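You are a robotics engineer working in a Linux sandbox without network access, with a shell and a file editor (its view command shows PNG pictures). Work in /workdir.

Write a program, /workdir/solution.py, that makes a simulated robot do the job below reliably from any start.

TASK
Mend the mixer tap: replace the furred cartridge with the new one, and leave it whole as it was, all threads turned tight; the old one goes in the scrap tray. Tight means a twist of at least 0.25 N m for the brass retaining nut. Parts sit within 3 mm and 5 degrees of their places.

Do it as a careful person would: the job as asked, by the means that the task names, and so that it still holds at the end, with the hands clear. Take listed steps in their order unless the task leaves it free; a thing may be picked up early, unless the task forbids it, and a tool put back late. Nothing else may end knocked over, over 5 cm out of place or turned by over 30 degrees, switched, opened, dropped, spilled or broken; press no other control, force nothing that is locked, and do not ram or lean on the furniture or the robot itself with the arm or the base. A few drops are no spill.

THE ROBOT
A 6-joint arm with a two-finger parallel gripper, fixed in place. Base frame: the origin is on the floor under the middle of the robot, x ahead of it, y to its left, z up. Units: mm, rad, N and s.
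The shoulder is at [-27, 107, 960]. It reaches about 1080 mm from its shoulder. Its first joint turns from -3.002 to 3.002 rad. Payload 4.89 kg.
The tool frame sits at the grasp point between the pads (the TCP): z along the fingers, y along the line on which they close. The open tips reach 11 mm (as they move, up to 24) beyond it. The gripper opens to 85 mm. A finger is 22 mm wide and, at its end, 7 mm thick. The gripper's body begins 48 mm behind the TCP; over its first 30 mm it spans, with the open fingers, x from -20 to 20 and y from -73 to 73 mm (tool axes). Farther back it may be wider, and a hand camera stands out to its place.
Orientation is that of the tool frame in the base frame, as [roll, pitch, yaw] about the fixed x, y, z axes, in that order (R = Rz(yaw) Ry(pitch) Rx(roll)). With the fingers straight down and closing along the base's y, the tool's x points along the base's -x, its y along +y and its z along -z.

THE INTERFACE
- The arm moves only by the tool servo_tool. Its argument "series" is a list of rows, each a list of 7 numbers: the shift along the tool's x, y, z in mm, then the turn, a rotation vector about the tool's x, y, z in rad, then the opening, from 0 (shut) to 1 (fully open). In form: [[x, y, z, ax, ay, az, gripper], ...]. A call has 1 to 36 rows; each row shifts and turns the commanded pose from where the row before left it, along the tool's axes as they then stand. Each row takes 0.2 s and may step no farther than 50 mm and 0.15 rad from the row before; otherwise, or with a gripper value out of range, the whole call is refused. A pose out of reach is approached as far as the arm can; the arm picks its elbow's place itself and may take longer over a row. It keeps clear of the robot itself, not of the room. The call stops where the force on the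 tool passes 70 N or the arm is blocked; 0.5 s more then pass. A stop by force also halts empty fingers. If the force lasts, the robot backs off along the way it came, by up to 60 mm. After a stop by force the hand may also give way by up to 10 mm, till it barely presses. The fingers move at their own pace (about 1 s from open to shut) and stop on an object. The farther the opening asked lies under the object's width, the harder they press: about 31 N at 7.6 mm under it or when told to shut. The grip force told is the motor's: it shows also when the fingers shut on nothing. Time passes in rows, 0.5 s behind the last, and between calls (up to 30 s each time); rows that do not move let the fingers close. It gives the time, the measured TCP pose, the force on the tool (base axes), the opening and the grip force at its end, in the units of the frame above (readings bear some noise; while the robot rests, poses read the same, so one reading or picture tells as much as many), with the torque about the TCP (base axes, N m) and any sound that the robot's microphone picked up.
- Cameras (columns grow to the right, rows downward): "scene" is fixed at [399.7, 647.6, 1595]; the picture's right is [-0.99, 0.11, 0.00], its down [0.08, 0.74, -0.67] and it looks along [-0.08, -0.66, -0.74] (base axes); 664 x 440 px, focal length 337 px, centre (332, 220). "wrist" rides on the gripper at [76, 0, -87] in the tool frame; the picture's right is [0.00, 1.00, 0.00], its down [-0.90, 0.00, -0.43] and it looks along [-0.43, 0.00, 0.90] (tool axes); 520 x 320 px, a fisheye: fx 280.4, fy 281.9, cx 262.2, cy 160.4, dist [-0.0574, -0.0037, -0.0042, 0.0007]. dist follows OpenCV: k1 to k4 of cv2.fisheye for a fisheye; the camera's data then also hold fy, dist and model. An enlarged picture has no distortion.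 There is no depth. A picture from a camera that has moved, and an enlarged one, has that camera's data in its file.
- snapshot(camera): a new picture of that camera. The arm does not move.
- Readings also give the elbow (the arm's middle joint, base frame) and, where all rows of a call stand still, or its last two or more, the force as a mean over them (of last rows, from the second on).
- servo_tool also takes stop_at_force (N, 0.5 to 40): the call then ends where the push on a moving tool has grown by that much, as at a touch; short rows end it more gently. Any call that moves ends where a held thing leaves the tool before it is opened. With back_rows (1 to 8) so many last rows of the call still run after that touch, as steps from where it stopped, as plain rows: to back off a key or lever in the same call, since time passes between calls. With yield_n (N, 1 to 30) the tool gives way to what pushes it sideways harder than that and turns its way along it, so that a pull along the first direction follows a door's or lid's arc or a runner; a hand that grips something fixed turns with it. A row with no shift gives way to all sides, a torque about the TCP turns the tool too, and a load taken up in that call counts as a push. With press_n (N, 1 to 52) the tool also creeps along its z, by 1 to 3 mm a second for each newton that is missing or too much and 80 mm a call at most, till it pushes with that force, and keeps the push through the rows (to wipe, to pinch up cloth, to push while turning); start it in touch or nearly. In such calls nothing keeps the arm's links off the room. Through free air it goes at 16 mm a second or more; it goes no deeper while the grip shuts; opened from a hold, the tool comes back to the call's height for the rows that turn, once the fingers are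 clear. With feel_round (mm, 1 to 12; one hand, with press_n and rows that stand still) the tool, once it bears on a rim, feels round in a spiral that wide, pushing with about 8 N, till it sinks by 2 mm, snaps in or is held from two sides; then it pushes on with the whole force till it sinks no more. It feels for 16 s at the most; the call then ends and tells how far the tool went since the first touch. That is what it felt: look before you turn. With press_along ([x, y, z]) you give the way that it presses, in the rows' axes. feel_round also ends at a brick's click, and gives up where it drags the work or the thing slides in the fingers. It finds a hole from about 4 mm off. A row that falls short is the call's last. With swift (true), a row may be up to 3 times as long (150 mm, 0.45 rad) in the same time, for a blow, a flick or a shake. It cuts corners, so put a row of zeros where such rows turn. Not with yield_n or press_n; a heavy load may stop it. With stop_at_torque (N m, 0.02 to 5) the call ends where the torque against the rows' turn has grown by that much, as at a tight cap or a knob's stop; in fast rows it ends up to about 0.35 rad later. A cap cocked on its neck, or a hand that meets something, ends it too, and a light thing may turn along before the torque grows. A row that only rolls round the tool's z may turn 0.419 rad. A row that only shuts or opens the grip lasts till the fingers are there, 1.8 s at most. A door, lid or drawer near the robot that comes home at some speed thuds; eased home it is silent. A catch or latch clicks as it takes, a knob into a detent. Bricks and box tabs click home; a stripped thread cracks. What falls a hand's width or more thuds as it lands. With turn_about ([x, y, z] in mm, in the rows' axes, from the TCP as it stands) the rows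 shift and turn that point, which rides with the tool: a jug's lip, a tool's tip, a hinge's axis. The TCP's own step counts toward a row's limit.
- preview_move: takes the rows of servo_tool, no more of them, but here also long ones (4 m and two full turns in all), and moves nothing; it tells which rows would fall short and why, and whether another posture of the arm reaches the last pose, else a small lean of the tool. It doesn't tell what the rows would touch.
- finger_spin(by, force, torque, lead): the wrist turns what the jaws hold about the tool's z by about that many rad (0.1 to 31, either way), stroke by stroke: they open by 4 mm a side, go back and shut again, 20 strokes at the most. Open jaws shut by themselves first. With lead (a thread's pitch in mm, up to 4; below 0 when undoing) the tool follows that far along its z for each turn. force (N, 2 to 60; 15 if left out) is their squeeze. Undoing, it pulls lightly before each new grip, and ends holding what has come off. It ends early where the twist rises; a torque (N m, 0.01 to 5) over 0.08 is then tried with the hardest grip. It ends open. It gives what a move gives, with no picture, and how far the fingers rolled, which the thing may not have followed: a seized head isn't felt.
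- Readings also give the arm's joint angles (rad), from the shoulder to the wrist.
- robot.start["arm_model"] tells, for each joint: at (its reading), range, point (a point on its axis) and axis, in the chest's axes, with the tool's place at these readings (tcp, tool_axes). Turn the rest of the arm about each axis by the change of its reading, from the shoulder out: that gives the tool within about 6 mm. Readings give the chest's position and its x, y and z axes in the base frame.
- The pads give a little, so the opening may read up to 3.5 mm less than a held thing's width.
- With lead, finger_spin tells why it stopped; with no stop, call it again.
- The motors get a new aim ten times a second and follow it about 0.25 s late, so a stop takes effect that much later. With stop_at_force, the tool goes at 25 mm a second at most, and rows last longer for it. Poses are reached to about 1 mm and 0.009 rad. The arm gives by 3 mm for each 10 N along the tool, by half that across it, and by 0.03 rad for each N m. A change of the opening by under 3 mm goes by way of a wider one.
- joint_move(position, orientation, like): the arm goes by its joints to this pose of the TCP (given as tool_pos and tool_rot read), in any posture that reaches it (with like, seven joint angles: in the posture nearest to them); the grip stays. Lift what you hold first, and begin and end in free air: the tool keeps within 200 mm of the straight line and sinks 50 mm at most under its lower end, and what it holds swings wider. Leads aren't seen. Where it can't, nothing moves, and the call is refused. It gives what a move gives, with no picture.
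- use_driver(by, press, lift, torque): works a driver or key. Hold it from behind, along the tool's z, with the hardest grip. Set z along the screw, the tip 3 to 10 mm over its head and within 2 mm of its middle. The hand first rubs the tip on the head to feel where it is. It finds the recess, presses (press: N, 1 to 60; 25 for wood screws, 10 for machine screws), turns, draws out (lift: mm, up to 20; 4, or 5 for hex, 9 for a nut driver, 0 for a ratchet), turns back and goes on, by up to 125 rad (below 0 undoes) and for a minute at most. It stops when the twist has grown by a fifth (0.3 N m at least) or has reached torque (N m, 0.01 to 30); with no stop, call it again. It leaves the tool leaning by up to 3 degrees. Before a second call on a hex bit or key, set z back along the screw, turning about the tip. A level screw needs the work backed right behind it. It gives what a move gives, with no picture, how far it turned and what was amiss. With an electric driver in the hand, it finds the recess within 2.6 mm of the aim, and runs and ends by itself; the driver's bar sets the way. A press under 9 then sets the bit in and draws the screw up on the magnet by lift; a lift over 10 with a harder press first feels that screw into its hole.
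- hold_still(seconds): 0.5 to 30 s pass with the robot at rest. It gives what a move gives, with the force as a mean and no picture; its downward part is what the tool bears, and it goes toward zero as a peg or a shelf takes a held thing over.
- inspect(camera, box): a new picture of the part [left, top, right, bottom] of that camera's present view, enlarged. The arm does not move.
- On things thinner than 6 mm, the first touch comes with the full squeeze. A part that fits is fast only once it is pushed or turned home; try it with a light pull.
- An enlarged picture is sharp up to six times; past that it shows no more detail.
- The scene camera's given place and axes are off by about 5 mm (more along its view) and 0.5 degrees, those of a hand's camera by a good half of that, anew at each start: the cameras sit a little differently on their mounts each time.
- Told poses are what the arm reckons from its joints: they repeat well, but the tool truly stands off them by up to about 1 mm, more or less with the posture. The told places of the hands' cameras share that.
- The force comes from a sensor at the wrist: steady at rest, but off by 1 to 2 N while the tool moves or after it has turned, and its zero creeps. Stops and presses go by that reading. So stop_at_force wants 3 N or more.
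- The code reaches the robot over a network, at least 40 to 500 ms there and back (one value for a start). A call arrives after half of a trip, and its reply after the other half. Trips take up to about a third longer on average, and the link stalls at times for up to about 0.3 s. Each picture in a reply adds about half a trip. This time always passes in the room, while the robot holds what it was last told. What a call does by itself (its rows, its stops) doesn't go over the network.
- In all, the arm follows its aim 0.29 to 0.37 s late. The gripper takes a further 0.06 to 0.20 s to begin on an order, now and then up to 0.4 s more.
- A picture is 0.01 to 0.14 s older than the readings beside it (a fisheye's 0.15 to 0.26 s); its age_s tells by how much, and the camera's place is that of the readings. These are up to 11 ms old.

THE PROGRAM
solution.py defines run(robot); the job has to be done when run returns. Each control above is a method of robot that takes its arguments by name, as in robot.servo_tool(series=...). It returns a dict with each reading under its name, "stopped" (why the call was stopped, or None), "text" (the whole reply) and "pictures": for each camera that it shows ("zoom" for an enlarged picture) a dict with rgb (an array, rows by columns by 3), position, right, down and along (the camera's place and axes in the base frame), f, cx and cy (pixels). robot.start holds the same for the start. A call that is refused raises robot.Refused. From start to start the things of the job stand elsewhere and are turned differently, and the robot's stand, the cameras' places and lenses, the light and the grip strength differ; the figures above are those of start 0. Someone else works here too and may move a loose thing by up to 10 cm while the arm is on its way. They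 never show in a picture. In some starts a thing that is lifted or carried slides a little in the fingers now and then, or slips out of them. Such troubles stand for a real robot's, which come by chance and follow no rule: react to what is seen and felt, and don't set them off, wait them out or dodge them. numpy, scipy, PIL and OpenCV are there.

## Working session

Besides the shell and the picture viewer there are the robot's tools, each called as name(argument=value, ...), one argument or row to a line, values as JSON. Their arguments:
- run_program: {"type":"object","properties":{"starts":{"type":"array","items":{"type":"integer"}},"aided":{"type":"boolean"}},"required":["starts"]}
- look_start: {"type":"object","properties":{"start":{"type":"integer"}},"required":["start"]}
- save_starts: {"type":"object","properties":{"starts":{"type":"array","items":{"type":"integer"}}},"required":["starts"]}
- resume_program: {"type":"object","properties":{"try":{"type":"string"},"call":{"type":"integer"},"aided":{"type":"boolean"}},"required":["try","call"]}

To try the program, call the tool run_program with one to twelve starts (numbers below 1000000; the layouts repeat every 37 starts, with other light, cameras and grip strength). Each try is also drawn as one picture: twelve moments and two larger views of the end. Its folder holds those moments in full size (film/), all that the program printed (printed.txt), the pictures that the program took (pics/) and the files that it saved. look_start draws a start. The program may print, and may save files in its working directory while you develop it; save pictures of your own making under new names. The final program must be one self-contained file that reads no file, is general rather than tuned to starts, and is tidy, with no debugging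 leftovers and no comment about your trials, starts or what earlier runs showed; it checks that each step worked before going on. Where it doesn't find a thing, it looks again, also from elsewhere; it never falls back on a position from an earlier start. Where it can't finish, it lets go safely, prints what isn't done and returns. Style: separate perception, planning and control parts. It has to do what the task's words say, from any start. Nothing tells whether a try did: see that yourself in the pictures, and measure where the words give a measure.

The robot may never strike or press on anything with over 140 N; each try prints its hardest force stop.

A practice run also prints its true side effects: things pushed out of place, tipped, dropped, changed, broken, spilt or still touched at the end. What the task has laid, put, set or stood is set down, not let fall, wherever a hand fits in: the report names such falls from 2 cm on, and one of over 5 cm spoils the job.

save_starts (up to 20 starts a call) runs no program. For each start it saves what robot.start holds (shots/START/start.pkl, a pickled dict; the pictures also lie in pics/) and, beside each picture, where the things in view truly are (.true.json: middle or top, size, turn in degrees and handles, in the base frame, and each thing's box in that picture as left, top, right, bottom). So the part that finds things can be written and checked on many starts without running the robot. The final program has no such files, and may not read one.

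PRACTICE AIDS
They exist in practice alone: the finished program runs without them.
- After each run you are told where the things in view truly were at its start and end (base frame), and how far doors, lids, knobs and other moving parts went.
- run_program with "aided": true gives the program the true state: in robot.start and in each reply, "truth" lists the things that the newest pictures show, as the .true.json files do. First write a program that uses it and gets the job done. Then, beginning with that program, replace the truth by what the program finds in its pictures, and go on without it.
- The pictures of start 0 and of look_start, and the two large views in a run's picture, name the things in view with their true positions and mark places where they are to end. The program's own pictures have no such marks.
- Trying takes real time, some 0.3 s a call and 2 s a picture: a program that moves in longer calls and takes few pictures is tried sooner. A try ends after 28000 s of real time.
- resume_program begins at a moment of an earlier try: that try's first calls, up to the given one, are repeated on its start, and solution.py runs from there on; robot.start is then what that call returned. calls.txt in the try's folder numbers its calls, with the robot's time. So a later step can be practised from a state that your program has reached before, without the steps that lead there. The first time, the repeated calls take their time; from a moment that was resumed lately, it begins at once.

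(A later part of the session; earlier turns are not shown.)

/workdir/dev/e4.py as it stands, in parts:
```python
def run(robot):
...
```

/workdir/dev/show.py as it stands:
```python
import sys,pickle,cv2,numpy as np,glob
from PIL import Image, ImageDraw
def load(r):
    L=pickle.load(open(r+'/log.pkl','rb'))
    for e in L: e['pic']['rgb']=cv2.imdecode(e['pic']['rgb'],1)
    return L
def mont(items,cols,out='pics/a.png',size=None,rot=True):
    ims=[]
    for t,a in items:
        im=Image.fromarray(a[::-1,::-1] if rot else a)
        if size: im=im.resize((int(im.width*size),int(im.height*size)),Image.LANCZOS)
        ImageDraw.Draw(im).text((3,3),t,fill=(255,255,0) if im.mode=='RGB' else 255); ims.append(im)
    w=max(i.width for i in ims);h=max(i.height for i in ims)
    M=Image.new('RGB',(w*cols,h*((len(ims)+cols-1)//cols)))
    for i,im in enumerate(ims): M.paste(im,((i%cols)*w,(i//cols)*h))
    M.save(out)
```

View /workdir/pics/a.png

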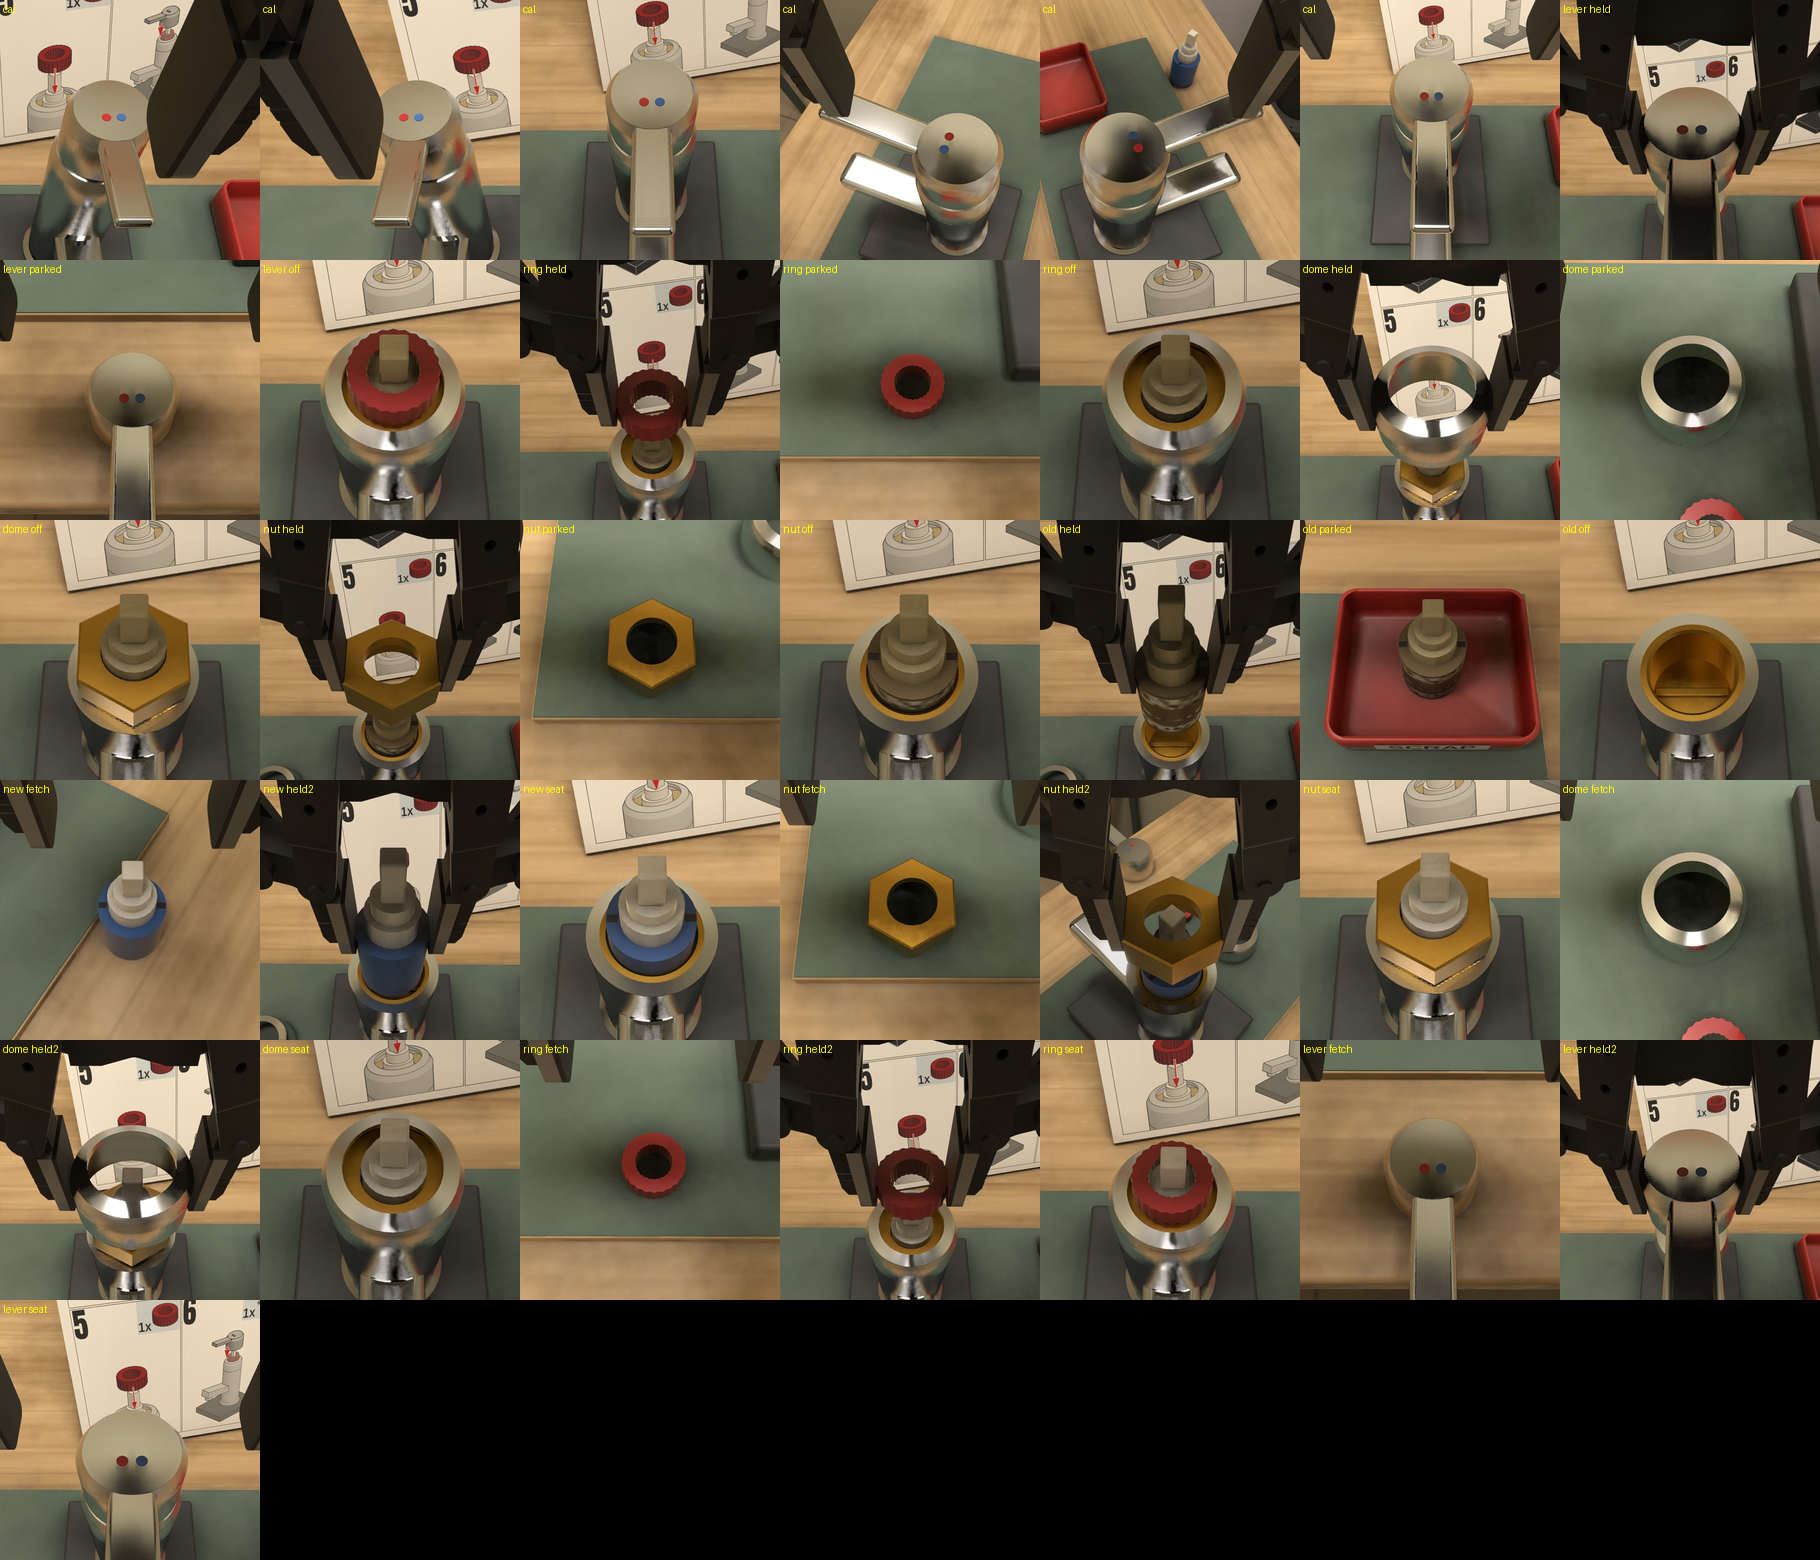

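View /workdir/pics/b.png

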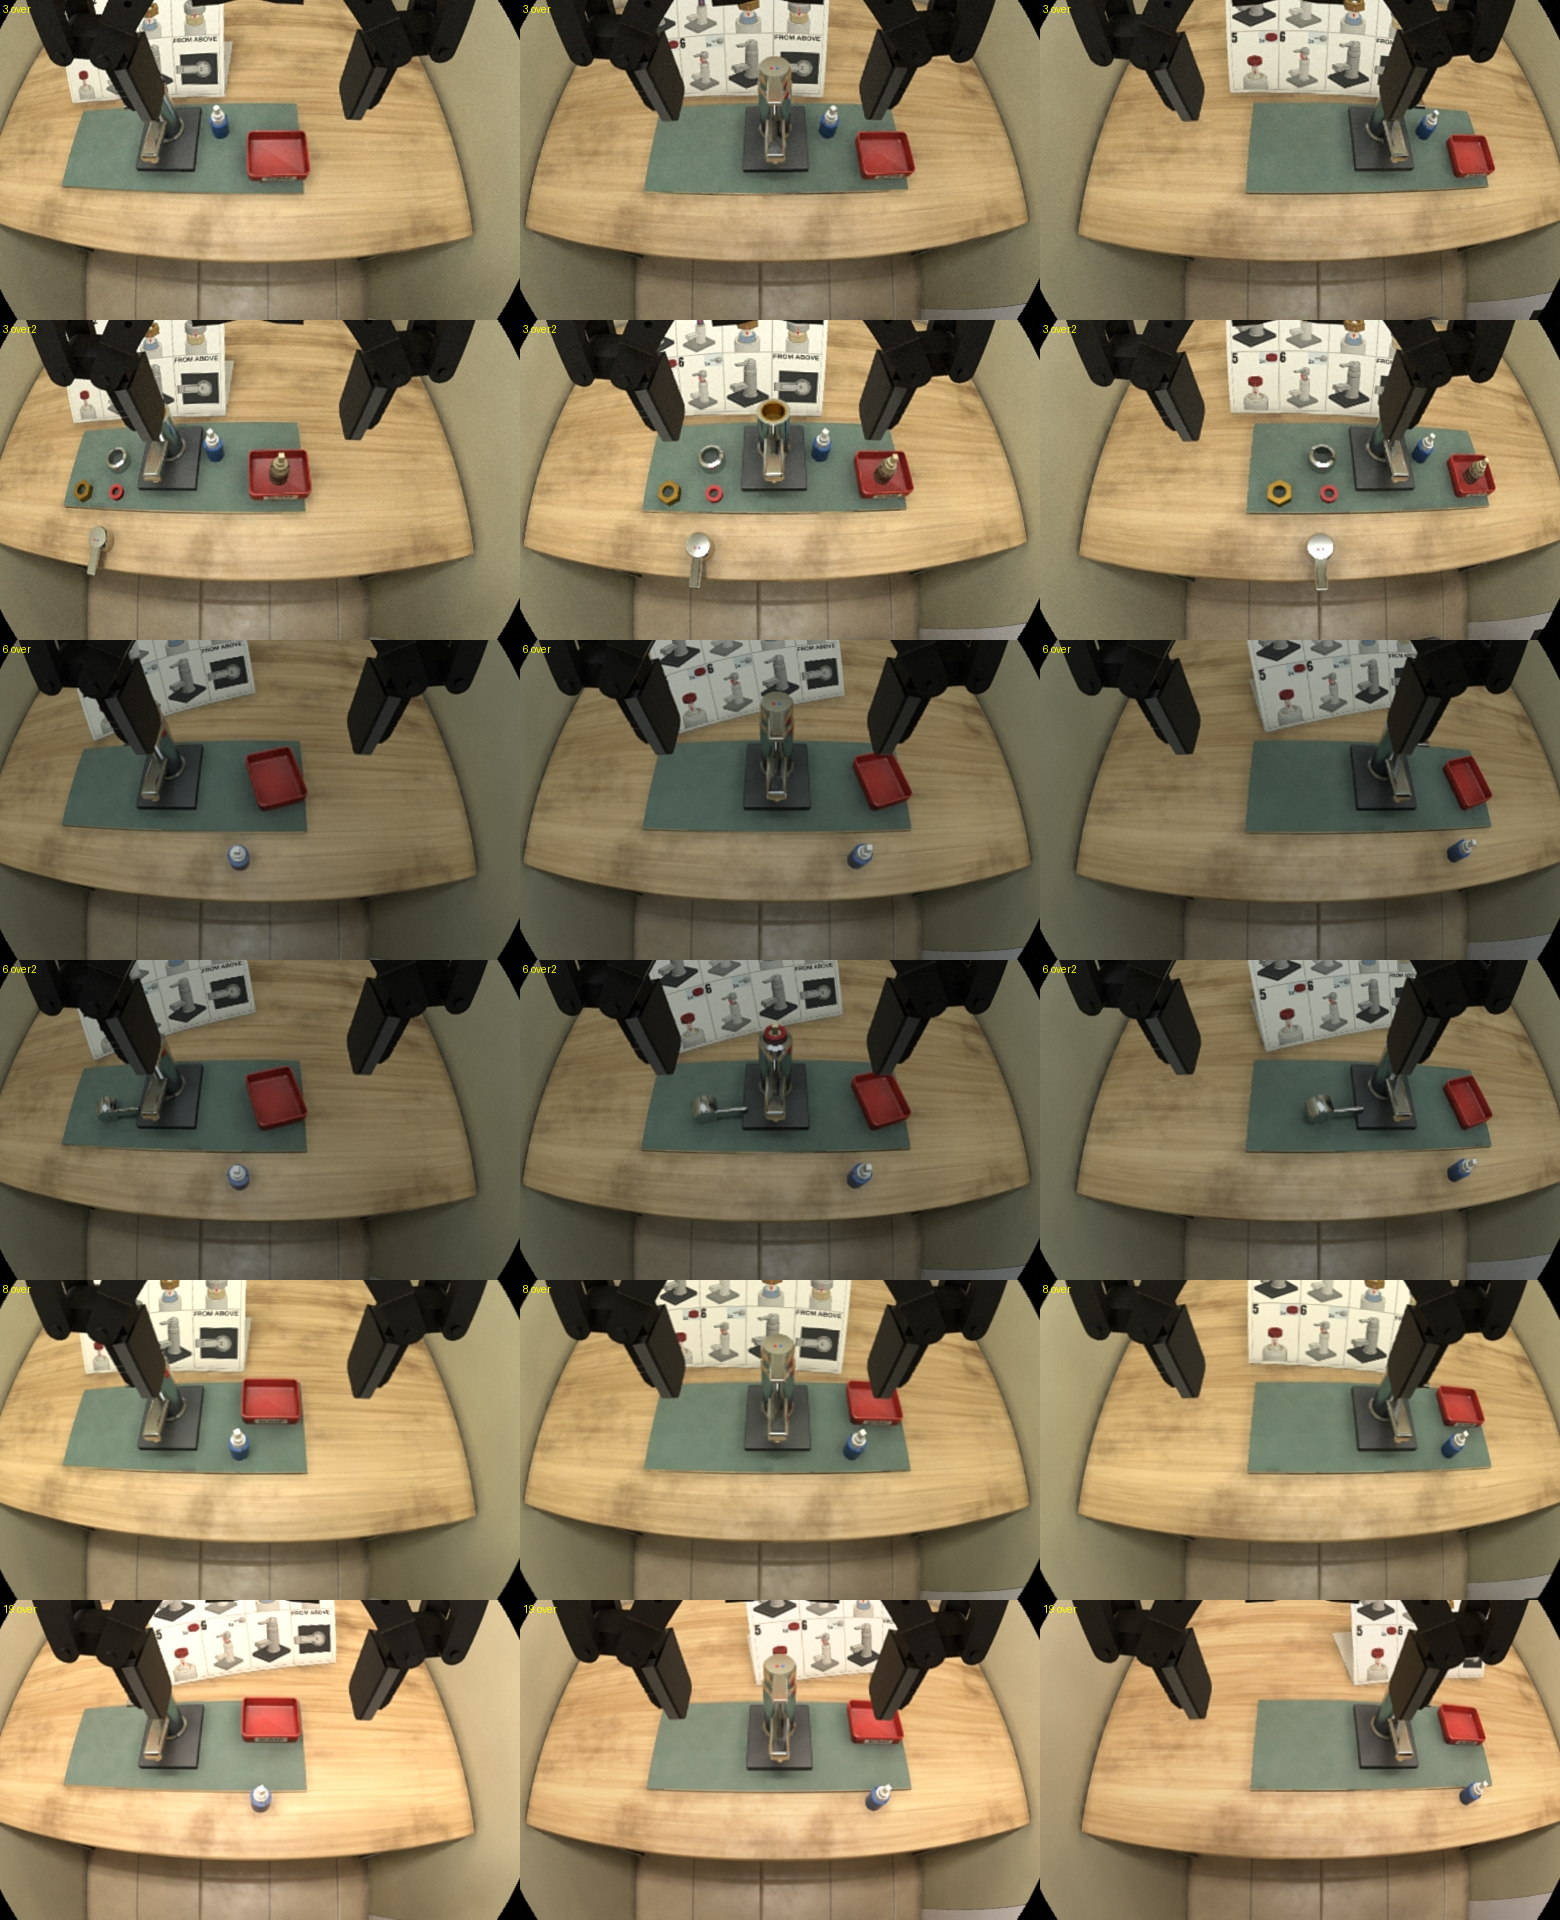

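```bash
cd /workdir && python -c "
import pickle,json,numpy as np
np.set_printoptions(precision=1,suppress=True,linewidth=170)
d=pickle.load(open('shots/0/start.pkl','rb')); print(d.keys()); print(d['arm_model'])
for s in range(37):
    d=pickle.load(open(f'shots/{s}/start.pkl','rb')); T={}
    for c in('scene','wrist'):
        for t in json.load(open(f'shots/{s}/pics/000_{c}.true.json'))['things']: T[t['name']]=t
    m=d['arm_model']
    try:
        tap=np.array(T['chrome dome cover']['centre']); h=np.radians(T['tap lever']['yaw']-90); U=np.array([np.cos(h),np.sin(h),0]); V=np.array([np.sin(h),-np.cos(h),0])
        f=lambda n:(int((T[n]['centre']-tap)@U),int((T[n]['centre']-tap)@V),int(T[n]['centre'][2]),int(T[n]['yaw'])) if n in T else None
        print(s,np.array(d['tool_pos']).astype(int),np.array(d['chest position']),tap,int(np.degrees(h))%360,'new',f('new cartridge'),'tray',f('scrap tray'),'leaf',f('mixer tap leaflet'))
    except Exception as e: print(s,e)
"
python -c "
import sys; sys.path.insert(0,'dev')
from show import *
L=load('runs/013_start8'); D={e['tag']:e for e in L}; C=[e for e in L if e['tag']=='cal']
I=[e for e in load('runs/014_start0') if e['tag']=='inv']
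mont([(e['tag'],e['pic']['rgb']) for e in [C[0],C[3],D['lever off'],D['ring held'],D['dome held'],D['nut held'],D['new seat'],D['old off'],D['old parked']]+I],4,'pics/a.png',size=0.9)
"
```

```text
dict_keys(['stopped', 'text', 'clock', 'tool_pos', 'tool_rot', 'ft_force', 'torque', 'width', 'finger_force', 'joint angles', 'elbow', 'chest position', 'chest axes', 'pictures', 'arm_model'])
{'at': [0.67823, 0.03735, 0.0, 1.4214, 1.4584, 1.56975, 0.67876], 'range': [[-2.96706, 2.96706], [-1.65806, 1.95477], [0.0, 0.0], [0.03491, 2.86234], [-1.15192, 4.76475], [-2.96706, 2.96706], [-3.05433, 3.05433]], 'point': [[60.0, 0.0, 0.0], [-26.6, 107.5, 0.0], [-26.6, 107.5, 0.0], [68.0, 15.4, 424.7], [371.3, 259.8, 468.5], [291.6, 358.7, 468.5], [369.4, 421.5, 368.5]], 'axis': [[0.0, 0.0, 1.0], [-0.6275, 0.7786, 0.0], [0.0, 0.0, 0.0], [-0.6275, 0.7786, 0.0], [0.6275, -0.7786, 0.0], [-0.7787, -0.6275, 0.0004], [-0.0009, 0.0005, -1.0]], 'slides': [False, False, False, False, False, False, False], 'tcp': [369.2, 421.6, 226.4], 'tool_axes': [[-1.0, 0.0004, 0.0009], [0.0004, 1.0, 0.0005], [-0.0009, 0.0005, -1.0]]}
0 'centre'
1 'centre'
2 'centre'
3 [ 440 -347 1178] [ -0.    0.  960.1] [ 781. -251.  888.] 135 new (-3, -102, 789, -99) tray (57, -211, 764, -133) leaf None
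4 'centre'
5 'centre'
6 'centre'
7 'centre'
8 'centre'
9 'centre'
10 'centre'
11 'centre'
12 'centre'
13 'centre'
14 'centre'
15 'centre'
16 'centre'
17 'centre'
18 'centre'
19 'centre'
20 'centre'
21 'centre'
22 'centre'
23 [ 393 -465 1142] [ -0.   -0.1 959.7] [ 640. -392.  888.] 135 new (166, 4, 780, 165) tray (82, -214, 764, 141) leaf None
24 'centre'
25 'centre'
26 'centre'
27 'centre'
28 'centre'
29 'centre'
30 'centre'
31 'centre'
32 'centre'
33 'centre'
34 'centre'
35 'centre'
36 'centre'
```

View /workdir/pics/a.png

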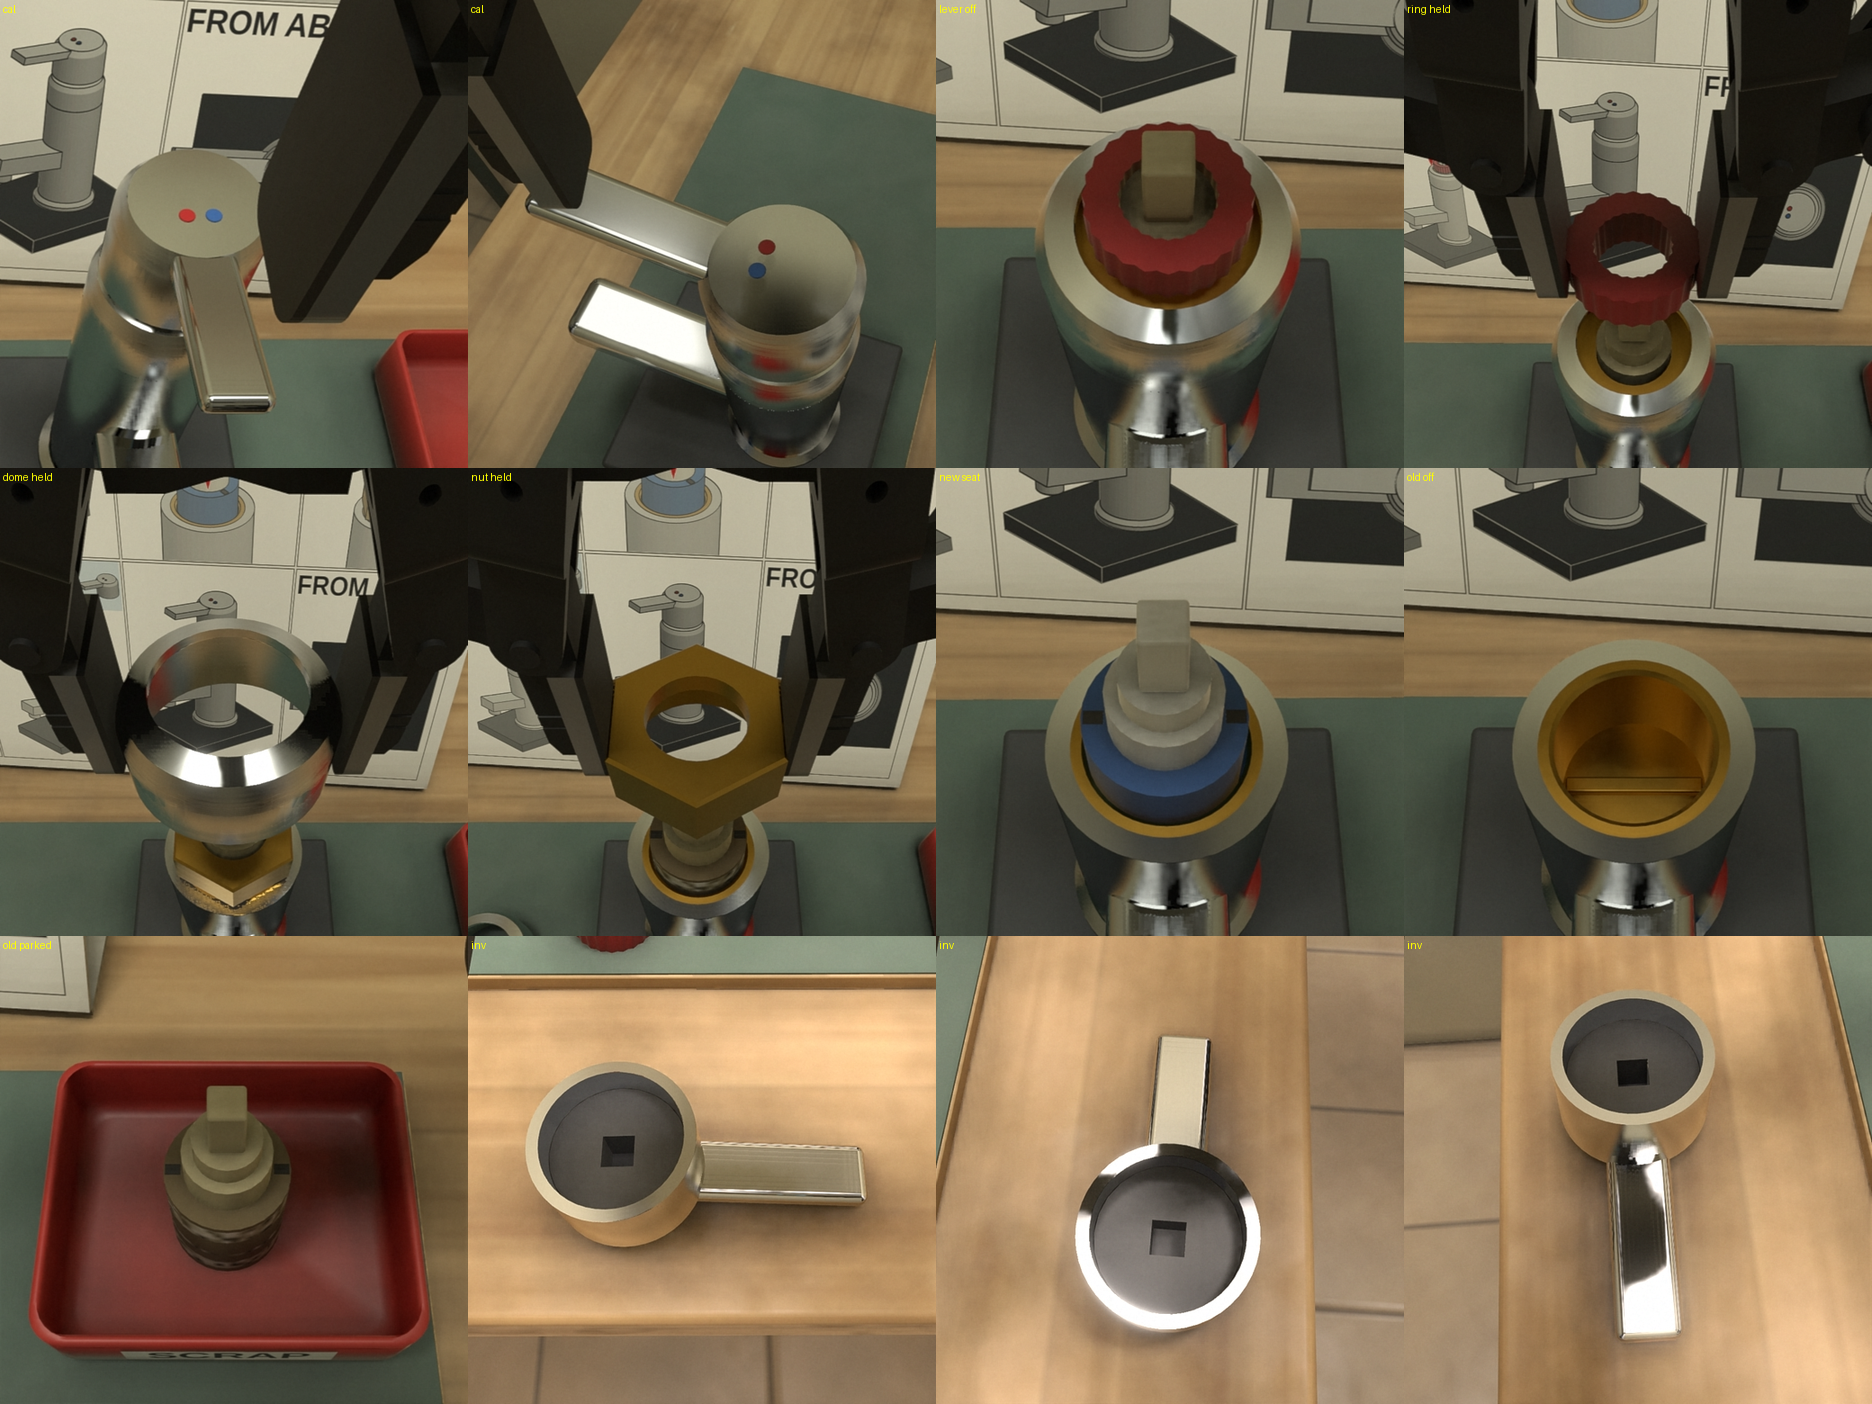

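```bash
cd /workdir && mkdir -p dev/src && python -c "
import pickle,json,numpy as np
np.set_printoptions(precision=1,suppress=True,linewidth=170)
ALL={}
for s in range(37):
    d=pickle.load(open(f'shots/{s}/start.pkl','rb')); T={}
    for c in('scene','wrist'):
        for t in json.load(open(f'shots/{s}/pics/000_{c}.true.json'))['things']:
            if 'centre' in t: T[t['name']]=t
    ALL[s]=T
    try:
        h=np.radians(T['tap lever']['yaw']-90); U=np.array([np.cos(h),np.sin(h),0]); V=np.array([np.sin(h),-np.cos(h),0]); tap=np.array(T['tap lever']['centre'])-U*25.5
        f=lambda n:(int((T[n]['centre']-tap)@U),int((T[n]['centre']-tap)@V),int(T[n]['centre'][2]),int(T[n]['yaw']-np.degrees(h))%360) if n in T else None
        print(s,np.array(d['tool_pos']).astype(int),tap[:2].astype(int),int(np.degrees(h))%360,'new',f('new cartridge'),'tray',f('scrap tray'),'leaf',f('mixer tap leaflet'))
    except Exception as e: print(s,e)
pickle.dump(ALL,open('dev/layouts.pkl','wb'))
"
cat > dev/src/00_head.py <<'EOF'
"""Replace the cartridge of a mixer tap.

The lever, limiter ring, dome, retaining nut and furred cartridge come off in turn; the old cartridge
goes into the scrap tray, and the tap is built up again round the new one.

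The file has five parts: geometry, shapes, perception, planning and control, with the job at the end.
Units are mm, rad, N and N m. A pose is a 4 x 4 matrix. A part's frame has its origin in the middle of
its foot, z along its axis and x toward the spout when it is fitted; the tap's frame lies on the board.
"""
import itertools
from dataclasses import dataclass

import cv2
import numpy as np
from scipy.optimize import least_squares
from scipy.spatial.transform import Rotation


class Trouble(Exception):
    """A step could not be finished."""


class Slipped(Exception):
    """The held part has left the fingers."""


EOF
cat > dev/src/10_geometry.py <<'EOF'
# ======================================================================================================
# Geometry
# ======================================================================================================

UP = np.array([0.0, 0.0, 1.0])
DEG = np.pi / 180


def shift(x=0.0, y=0.0, z=0.0):
    pose = np.eye(4)
    pose[:3, 3] = x, y, z
    return pose


def turn(x=0.0, y=0.0, z=0.0):
    """The pose that turns by the rotation vector (x, y, z)."""
    pose = np.eye(4)
    pose[:3, :3] = cv2.Rodrigues(np.array([x, y, z], float))[0]
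    return pose


FINGERS_DOWN = turn(x=np.pi)


def inverse(pose):
    back = np.eye(4)
    back[:3, :3] = pose[:3, :3].T
    back[:3, 3] = -pose[:3, :3].T @ pose[:3, 3]
    return back


def apply(pose, points):
    return np.asarray(points, float) @ pose[:3, :3].T + pose[:3, 3]


def place(pose):
    return pose[:3, 3].copy()


def moved_to(pose, point):
    pose = pose.copy()
    pose[:3, 3] = point
    return pose


def at_height(pose, z):
    return moved_to(pose, (pose[0, 3], pose[1, 3], z))


def rotation_vector(pose):
    return Rotation.from_matrix(pose[:3, :3]).as_rotvec()


def heading(pose):
    return np.arctan2(pose[1, 0], pose[0, 0])


def lean(pose):
    """The angle between a frame's z axis and straight up."""
    return np.arccos(np.clip(pose[2, 2], -1, 1))


def wrap(angle, period=2 * np.pi):
    return (angle + period / 2) % period - period / 2


def length(vectors):
    return np.linalg.norm(vectors, axis=-1)


def unit(vectors):
    return vectors / (length(vectors)[..., None] + 1e-12)


def leaning(direction):
    """The shortest turn that takes straight up to the given direction."""
    axis = np.cross(UP, direction)
    return turn(*unit(axis) * np.arctan2(length(axis), direction[2]))


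def levelled(pose):
    """The same pose with its z axis set straight up by the shortest turn."""
    return moved_to(inverse(leaning(pose[:3, 2])) @ pose, place(pose))


EOF
cat > dev/src/20_shapes.py <<'EOF'
# ======================================================================================================
# Shapes: surface meshes for seeing, simple solids for keeping clear
# ======================================================================================================

SEGMENTS = 48
CREASE = np.cos(20 * DEG)


def loop(radius, z, sides=None, corner=0.0, teeth=0.0):
    """A level outline: a circle, a toothed circle, or a polygon with this radius across its flats."""
    angle = np.arange(SEGMENTS) * 2 * np.pi / SEGMENTS
    radii = radius - teeth * (np.arange(SEGMENTS) % 2)
    if sides:
        radii = radii / np.cos(wrap(angle - corner - np.pi / sides, 2 * np.pi / sides))
    return np.c_[radii * np.cos(angle), radii * np.sin(angle), np.full(SEGMENTS, float(z))]


def lathe(*profile):
    return [loop(radius, z) for radius, z in profile]


def block(xs, ys, zs, pose=np.eye(4)):
    outline = np.array([(xs[0], ys[0]), (xs[1], ys[0]), (xs[1], ys[1]), (xs[0], ys[1])], float)
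    middle = np.tile(outline.mean(0), (4, 1))
    levels = ((middle, zs[0]), (outline, zs[0]), (outline, zs[1]), (middle, zs[1]))
    return [apply(pose, np.c_[points, np.full(4, z)]) for points, z in levels]


def rounded_outline(half_x, half_y, radius, z):
    points = []
    for quarter, (sx, sy) in enumerate(((1, 1), (-1, 1), (-1, -1), (1, -1))):
        for angle in (quarter + np.linspace(0, 1, 7)) * np.pi / 2:
            points.append((sx * (half_x - radius) + radius * np.cos(angle),
                           sy * (half_y - radius) + radius * np.sin(angle), z))
    return np.array(points)


class Mesh:
    """Surfaces skinned over rows of outlines, each row running from below, round the outside, to above."""

    def __init__(self, *skins):
        ends, sides, triangles = [], [], []
        for skin in skins:
            grid = np.array(skin)
            onward = np.roll(grid, -1, axis=1)
            normals = unit(np.cross(onward[1:] - grid[:-1], grid[1:] - onward[:-1]))
            ends += [np.stack([grid[1:-1], onward[1:-1]], 2), np.stack([grid[:-1], grid[1:]], 2)]
            sides += [np.stack([normals[:-1], normals[1:]], 2), np.stack([normals, np.roll(normals, 1, 1)], 2)]
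            triangles += [np.stack([grid[:-1], onward[:-1], onward[1:]], 2),
                          np.stack([grid[:-1], onward[1:], grid[1:]], 2)]
        self.ends, self.sides = (np.concatenate([a.reshape(-1, 2, 3) for a in b]) for b in (ends, sides))
        self.sharp = (self.sides[:, 0] * self.sides[:, 1]).sum(1) < CREASE
        self.triangles = np.concatenate([a.reshape(-1, 3, 3) for a in triangles])
        self.corners = np.unique(self.triangles.reshape(-1, 3).round(3), axis=0)

    def hides(self, pose, eye, points):
        """Which of the points this mesh covers, seen from the eye."""
        a, b, c = np.moveaxis(apply(pose, self.triangles) - eye, 1, 0)
        volume = (a * np.cross(b, c)).sum(1)
        a, b, c, volume = (v[volume < -1e-3] for v in (a, b, c, volume))
        rays = (points - eye).T
        shares = [np.cross(p, q) / volume[:, None] @ rays for p, q in ((b, c), (c, a), (a, b))]
        through = (shares[0] > -1e-6) & (shares[1] > -1e-6) & (shares[2] > -1e-6)
        return (through & (sum(shares) > 1.006)).any(0)

    def edges(self, pose, eye, spacing=2.5):
        """Points on the creases and contours that the eye sees, their directions and the length of each."""
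        facing = ((apply(inverse(pose), eye) - self.ends.mean(1))[:, None] * self.sides).sum(2) > 0
        ends = apply(pose, self.ends[(facing[:, 0] != facing[:, 1]) | (self.sharp & facing.any(1))])
        spans = ends[:, 1] - ends[:, 0]
        counts = np.maximum(1, np.round(length(spans) / spacing)).astype(int)
        owner = np.repeat(np.arange(len(ends)), counts)
        along = np.concatenate([(np.arange(n) + 0.5) / n for n in counts])
        points = ends[owner, 0] + spans[owner] * along[:, None]
        seen = ~self.hides(pose, eye, points)
        return points[seen], unit(spans)[owner][seen], (length(spans) / counts)[owner][seen]

    def lowest(self, pose):
        return apply(pose, self.corners)[:, 2].min()


EOF
cat > dev/src/30_view.py <<'EOF'
# ======================================================================================================
# Perception
# ======================================================================================================

class View:
    """One picture with its camera. `mount` corrects the told camera pose; `screens` hide what is behind them."""

    def __init__(self, picture, mount=np.eye(4), screens=()):
        self.rgb = picture['rgb']
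        self.told = shift(*picture['position'])
        axes = np.c_[picture['right'], picture['down'], picture['along']]
        self.told[:3, :3] = Rotation.from_matrix(axes).as_matrix()
        self.focal = np.array([picture['f'], picture.get('fy', picture['f'])], float)
        self.centre = np.array([picture['cx'], picture['cy']], float) - 0.5
        self.fisheye = picture['dist'] if picture.get('model') == 'fisheye' else None
        self.size = np.array(self.rgb.shape[1::-1])
        self.mount = mount
        self.screens = list(screens)
        self.log = np.log(cv2.GaussianBlur(self.rgb.astype(np.float32), (0, 0), 0.8) + 14)

    @property
    def pose(self):
        return self.told @ self.mount

    @property
    def eye(self):
        return place(self.pose)

    def _bent(self, angle):
        return angle * (1 + sum(k * angle ** (2 * n + 2) for n, k in enumerate(self.fisheye)))

    def project(self, points):
        local = apply(inverse(self.pose), points)
        if self.fisheye is None:
            flat = local[..., :2] / np.maximum(local[..., 2:], 1e-3)
        else:
            angle = np.minimum(np.arctan2(length(local[..., :2]), local[..., 2]), 1.5)
            flat = unit(local[..., :2]) * self._bent(angle)[..., None]
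        return flat * self.focal + self.centre

    def rays(self, pixels):
        flat = (np.asarray(pixels, float) - self.centre) / self.focal
        if self.fisheye is not None:
            table = np.linspace(0, 1.5, 300)
            flat = unit(flat) * np.tan(np.interp(length(flat), self._bent(table), table))[..., None]
        return unit(np.concatenate([flat, np.ones_like(flat[..., :1])], -1)) @ self.pose[:3, :3].T

    def on_level(self, pixels, z):
        rays = self.rays(pixels)
        return self.eye + rays * (z - self.eye[2]) / np.minimum(rays[..., 2:], -1e-3)

    def inside(self, pixels, margin=3):
        return ((pixels >= margin) & (pixels < self.size - 1 - margin)).all(-1)

    def pixels_per_mm(self, point):
        return self.focal[0] / length(point - self.eye)

    def shows(self, points, screens=()):
        seen = self.inside(self.project(points))
        for mesh, pose in [*self.screens, *screens]:
            seen &= ~mesh.hides(pose, self.eye, points)
        return seen


def sample(image, pixels):
    """The image's values at these pixels, whatever the shape of their array."""
    pixels = np.asarray(pixels, np.float32)
    if not pixels.size:
        return np.zeros(pixels.shape[:-1] + image.shape[2:], np.float32)
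    grid = pixels.reshape(len(pixels), -1, 2)
    values = cv2.remap(image, grid, None, cv2.INTER_LINEAR, borderMode=cv2.BORDER_REPLICATE)
    return values.reshape(pixels.shape[:-1] + image.shape[2:])


# ---- Fitting a mesh to the edges in pictures

FAINT_EDGE = 0.022
FREE = (15, 15, 15, 0.3, 0.3, 0.3)
SLIDING = (15, 15, 0.3, 0.002, 0.002, 0.3)


@dataclass
class Fit:
    pose: np.ndarray
    quality: float
    seen: float

    @property
    def evidence(self):
        """Millimetres of edge found beyond what clutter would give."""
        return (self.quality - 0.3) * self.seen


class Outline:
    """The edges that a mesh in a pose would show in a view."""

    def __init__(self, view, mesh, pose, screens=(), spacing=2.5):
        points, directions, lengths = mesh.edges(pose, view.eye, spacing)
        seen = view.shows(points, screens)
        points, directions = points[seen], directions[seen]
        self.view = view
        self.local = apply(inverse(pose), points)
        self.scale = view.pixels_per_mm(apply(pose, mesh.corners.mean(0)))
        self.tangents = unit(view.project(points + 0.2 * directions) - view.project(points))
        self.normals = self.tangents[:, ::-1] * (1, -1)
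        self.lengths = lengths[seen] * length(np.cross(directions, unit(points - view.eye)))

    def pixels(self, pose):
        return self.view.project(apply(pose, self.local))

    def edge_profile(self, pose, reach):
        """Across each point: offsets in pixels, how clearly an edge runs along there (0 to 1), and its slope."""
        across = np.arange(-reach - 1, reach + 2)
        patch = sample(self.view.log, self.pixels(pose)[:, None, None]
                       + self.normals[:, None, None] * across[:, None, None]
                       + self.tangents[:, None, None] * np.arange(-3, 4)[:, None])
        slope = (((patch[:, 2:] - patch[:, :-2]).mean(2) / 2) ** 2).sum(-1)
        skew = (((patch[:, 1:-1, 4:] - patch[:, 1:-1, :3]).mean(2) / 4) ** 2).sum(-1)
        return across[1:-1], slope / (slope + 8 * skew + FAINT_EDGE ** 2), np.sqrt(slope)

    def nearest_edges(self, pose, spread):
        """For each point the offset of the likeliest edge, in pixels, and its worth (0 to 1)."""
        spread = max(spread * self.scale, 0.9)
        across, clear, slope = self.edge_profile(pose, int(2.5 * spread) + 2)
        before, here, after = slope[:, :-2], slope[:, 1:-1], slope[:, 2:]
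        offsets = across[1:-1] + np.clip((after - before) / (2 * np.maximum(2 * here - before - after, 1e-6)), -1, 1)
        worth = clear[:, 1:-1] * (here >= before) * (here >= after) * np.exp(-0.5 * (offsets / spread) ** 2)
        best = np.arange(len(worth)), worth.argmax(1)
        return offsets[best], worth[best]


def judge(views, mesh, pose, screens=()):
    outlines = [Outline(view, mesh, pose, screens) for view in views]
    seen = sum(o.lengths.sum() for o in outlines)
    found = sum(o.lengths @ o.nearest_edges(pose, 0.6)[1] for o in outlines)
    return Fit(pose, found / max(seen, 40), seen)


def refine(views, mesh, pose, slack=SLIDING, axes=np.eye(4), screens=(), spread=2.0):
    """Draw the mesh onto the nearest edges. `slack` is how far it may shift and turn along the given axes."""
    pivot = moved_to(axes, apply(pose, mesh.corners.mean(0)))
    held = inverse(pivot) @ pose
    slack = np.array(slack, float)
    nudges = np.diag([0.1, 0.1, 0.1, 0.002, 0.002, 0.002])

    def posed(change):
        return pivot @ shift(*change[:3]) @ turn(*change[3:]) @ held

    change = np.zeros(6)
    for width in np.geomspace(spread, 0.4, 4):
        outlines = [Outline(view, mesh, posed(change), screens) for view in views]
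        for _ in range(4):
            stiffness, pull = np.diag(slack ** -2), -change / slack ** 2
            now, nudged = posed(change), [posed(change + nudge) for nudge in nudges]
            for o in outlines:
                offsets, worth = o.nearest_edges(now, width)
                pixels = o.pixels(now)
                rates = np.array([((o.pixels(p) - pixels) * o.normals).sum(1) for p in nudged]).T / np.diag(nudges)
                weights = worth * o.lengths / (4 * (width * o.scale) ** 2)
                stiffness = stiffness + rates.T * weights @ rates
                pull = pull + rates.T * weights @ offsets
            change += np.linalg.solve(stiffness, pull)
    return judge(views, mesh, posed(change), screens)


class EdgeMap:
    """A small copy of a view that tells, for eight directions, where edges run."""

    def __init__(self, view, point):
        self.shrink = min(1.0, 1.1 / view.pixels_per_mm(point))
        small = cv2.resize(view.log, None, fx=self.shrink, fy=self.shrink, interpolation=cv2.INTER_AREA)
        dx, dy = (cv2.Scharr(small, cv2.CV_32F, *order) / 32 for order in ((1, 0), (0, 1)))
        total = (dx ** 2 + dy ** 2).sum(-1)
        self.layers = []
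        for angle in np.arange(8) * np.pi / 8:
            slope = ((dx * float(np.cos(angle)) + dy * float(np.sin(angle))) ** 2).sum(-1)
            clear = slope / (slope + 6 * (total - slope) + (2 * FAINT_EDGE) ** 2)
            self.layers.append(cv2.GaussianBlur(clear, (0, 0), 0.7) - 0.5 * cv2.blur(clear, (13, 13)))

    def best_shift(self, outline, pose, reach):
        """Slide the outline over the picture by up to `reach` mm: the best score and its shift in pixels."""
        span = int(reach * outline.scale * self.shrink) + 1
        layers = [np.pad(layer, span + 1) for layer in self.layers]
        cells = np.round((outline.pixels(pose) + 0.5) * self.shrink - 0.5).astype(int) + 1
        kinds = np.round(np.arctan2(outline.normals[:, 1], outline.normals[:, 0]) * 8 / np.pi).astype(int) % 8
        score = np.zeros((2 * span + 1,) * 2, np.float32)
        for (x, y), kind, weight in zip(cells, kinds, outline.lengths):
            score += float(weight) * layers[kind][y:y + 2 * span + 1, x:x + 2 * span + 1]
        _, best, _, cell = cv2.minMaxLoc(score)
        return best - 0.12 * outline.lengths.sum(), (np.array(cell) - span) / self.shrink


def search(views, mesh, guesses, reach, slack=SLIDING, screens=(), keep=4):
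    """Slide each guessed pose level by up to `reach` mm, refine the likeliest, and give the fits, best first."""
    view = views[0]
    edges = EdgeMap(view, apply(guesses[0], mesh.corners.mean(0)))
    scored = []
    for pose in guesses:
        score, offset = edges.best_shift(Outline(view, mesh, pose, spacing=3.5), pose, reach)
        middle = apply(pose, mesh.corners.mean(0))
        scored.append((score, shift(*view.on_level(view.project(middle) + offset, middle[2]) - middle) @ pose))
    scored.sort(key=lambda entry: -entry[0])
    fits = [refine(views, mesh, pose, slack, screens=screens) for _, pose in scored[:keep]]
    return sorted(fits, key=lambda fit: -fit.evidence)


EOF
cat > dev/core.py <<'EOF'
import sys,glob,pickle,os
sys.path.insert(0,'/workdir/dev')
for _f in sorted(glob.glob('/workdir/dev/src/*.py')): exec(compile(open(_f).read(),_f,'exec'))
from show import load,mont
np.set_printoptions(precision=2,suppress=True,linewidth=190)
NM=dict(lever='tap lever',ring='heat limiter ring',dome='chrome dome cover',nut='brass retaining nut',old='furred cartridge',new='new cartridge')
def draw(view,items,img=None,crop=None):
    img=view.rgb.copy() if img is None else img
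    allp=[]
    for mesh,pose,*sc in items:
        o=Outline(view,mesh,pose,sc[0] if sc else (),spacing=2.0); w=o.nearest_edges(pose,0.6)[1]
        for p,q in zip(o.pixels(pose),w):
            cv2.circle(img,tuple(np.round(p*16).astype(int)),14,(0,255,0) if q>.4 else (255,0,255),-1,cv2.LINE_AA,4); allp.append(p)
    if crop and allp:
        allp=np.array(allp); c=(allp.min(0)+allp.max(0))/2; h=(allp.max(0)-allp.min(0)).max()/2+14; k=crop/2/h
        img=cv2.warpAffine(img,np.array([[k,0,crop/2-k*c[0]],[0,k,crop/2-k*c[1]]]),(crop,crop),flags=cv2.INTER_CUBIC)
    return img
def toolpose(e):
    T=np.eye(4); T[:3,:3]=e['R']; T[:3,3]=e['p']; return T
def tr(e,n):
    for t in e['truth']:
        if t['name']==NM.get(n,n) and 'centre' in t: return t
EOF
```

```text
0 [ 369  421 1186] [829 375] 180 new (66, -141, 789, 208) tray None leaf None
1 [ 559   34 1210] [ 852 -322] 135 new (119, -140, 789, 353) tray None leaf None
2 [ 622  -47 1149] [ 529 -225] 180 new (-124, 38, 780, 290) tray None leaf (-299, -11, 873, 83)
3 [ 440 -347 1178] [ 781 -251] 135 new (-3, -102, 789, 126) tray (57, -211, 764, 92) leaf None
4 [ 274 -372 1206] [ 817 -286] 135 new (181, -178, 758, 275) tray None leaf None
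5 [ 575    5 1189] [829 375] 180 new (191, -159, 758, 85) tray None leaf None
6 [ 500 -228 1222] [779 225] 180 new (174, -140, 780, 89) tray None leaf None
7 [ 265 -382 1188] [ 817 -357] 135 new (96, -111, 789, 194) tray None leaf None
8 [ 287 -459 1125] [ 746 -286] 135 new (84, -138, 789, 28) tray None leaf None
9 [ 455 -382 1160] [ 781 -321] 135 new (112, -174, 789, 208) tray None leaf None
10 [ 512  110 1163] [ 852 -321] 135 new (190, -20, 758, 267) tray None leaf None
11 [ 462  103 1220] [ 817 -357] 135 new (123, -164, 789, 109) tray None leaf None
12 [ 519  210 1155] [ 852 -322] 135 new (106, -188, 789, 160) tray None leaf None
13 [ 480  131 1174] [679 325] 180 new (-144, -31, 758, 253) tray None leaf None
14 [ 194 -406 1159] [ 781 -321] 135 new (101, -154, 789, 280) tray None leaf None
15 [ 520  207 1137] [ 852 -322] 135 new (116, -120, 789, 357) tray None leaf None
16 [ 612  -91 1120] [829 375] 180 new (178, -161, 757, 275) tray None leaf None
17 [ 538 -156 1157] [ 781 -251] 135 new (0, -104, 789, 163) tray None leaf None
18 [ 501 -261 1190] [ 781 -321] 135 new (195, -89, 757, 272) tray None leaf None
19 [ 516  -73 1135] [ 852 -321] 135 new (145, -176, 780, 211) tray None leaf None
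20 [ 209 -425 1226] [ 781 -251] 135 new (178, -192, 780, 212) tray None leaf None
21 [ 425  331 1155] [829 175] 180 new (190, -83, 780, 35) tray None leaf None
22 [ 209 -446 1201] [ 781 -392] 135 new (95, -157, 789, 110) tray None leaf None
23 [ 393 -465 1142] [ 640 -392] 135 new (166, 4, 780, 30) tray (82, -214, 764, 6) leaf None
24 [ 537  -16 1211] [ 746 -357] 135 new (156, -156, 780, 189) tray None leaf None
25 [ 520  208 1152] [ 852 -322] 135 new (70, -169, 789, 296) tray None leaf None
26 [ 535 -166 1211] [ 817 -427] 135 new (156, 4, 780, 345) tray None leaf None
27 [ 542 -139 1205] [ 817 -357] 135 new (157, -66, 780, 136) tray None leaf None
28 [ 449  262 1202] [829 375] 180 new (-31, -100, 789, 312) tray None leaf None
29 [ 231 -393 1123] [ 852 -321] 135 new (5, -103, 789, 1) tray None leaf None
30 [ 523 -141 1210] [829 375] 180 new (190, -161, 758, 96) tray None leaf None
31 [ 522 -202 1207] [ 852 -322] 135 new (106, -115, 789, 345) tray None leaf None
32 [ 508   33 1213] [ 746 -357] 135 new (88, -198, 789, 214) tray None leaf None
33 [ 550 -103 1180] [829 375] 180 new (94, -156, 789, 286) tray None leaf None
34 [ 369  297 1230] [829 375] 180 new (107, -135, 789, 33) tray None leaf None
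35 [ 394 -398 1199] [ 781 -322] 135 new (171, -213, 780, 243) tray None leaf None
36 [ 545  129 1158] [ 852 -321] 135 new (154, -19, 780, 209) tray None leaf None
```

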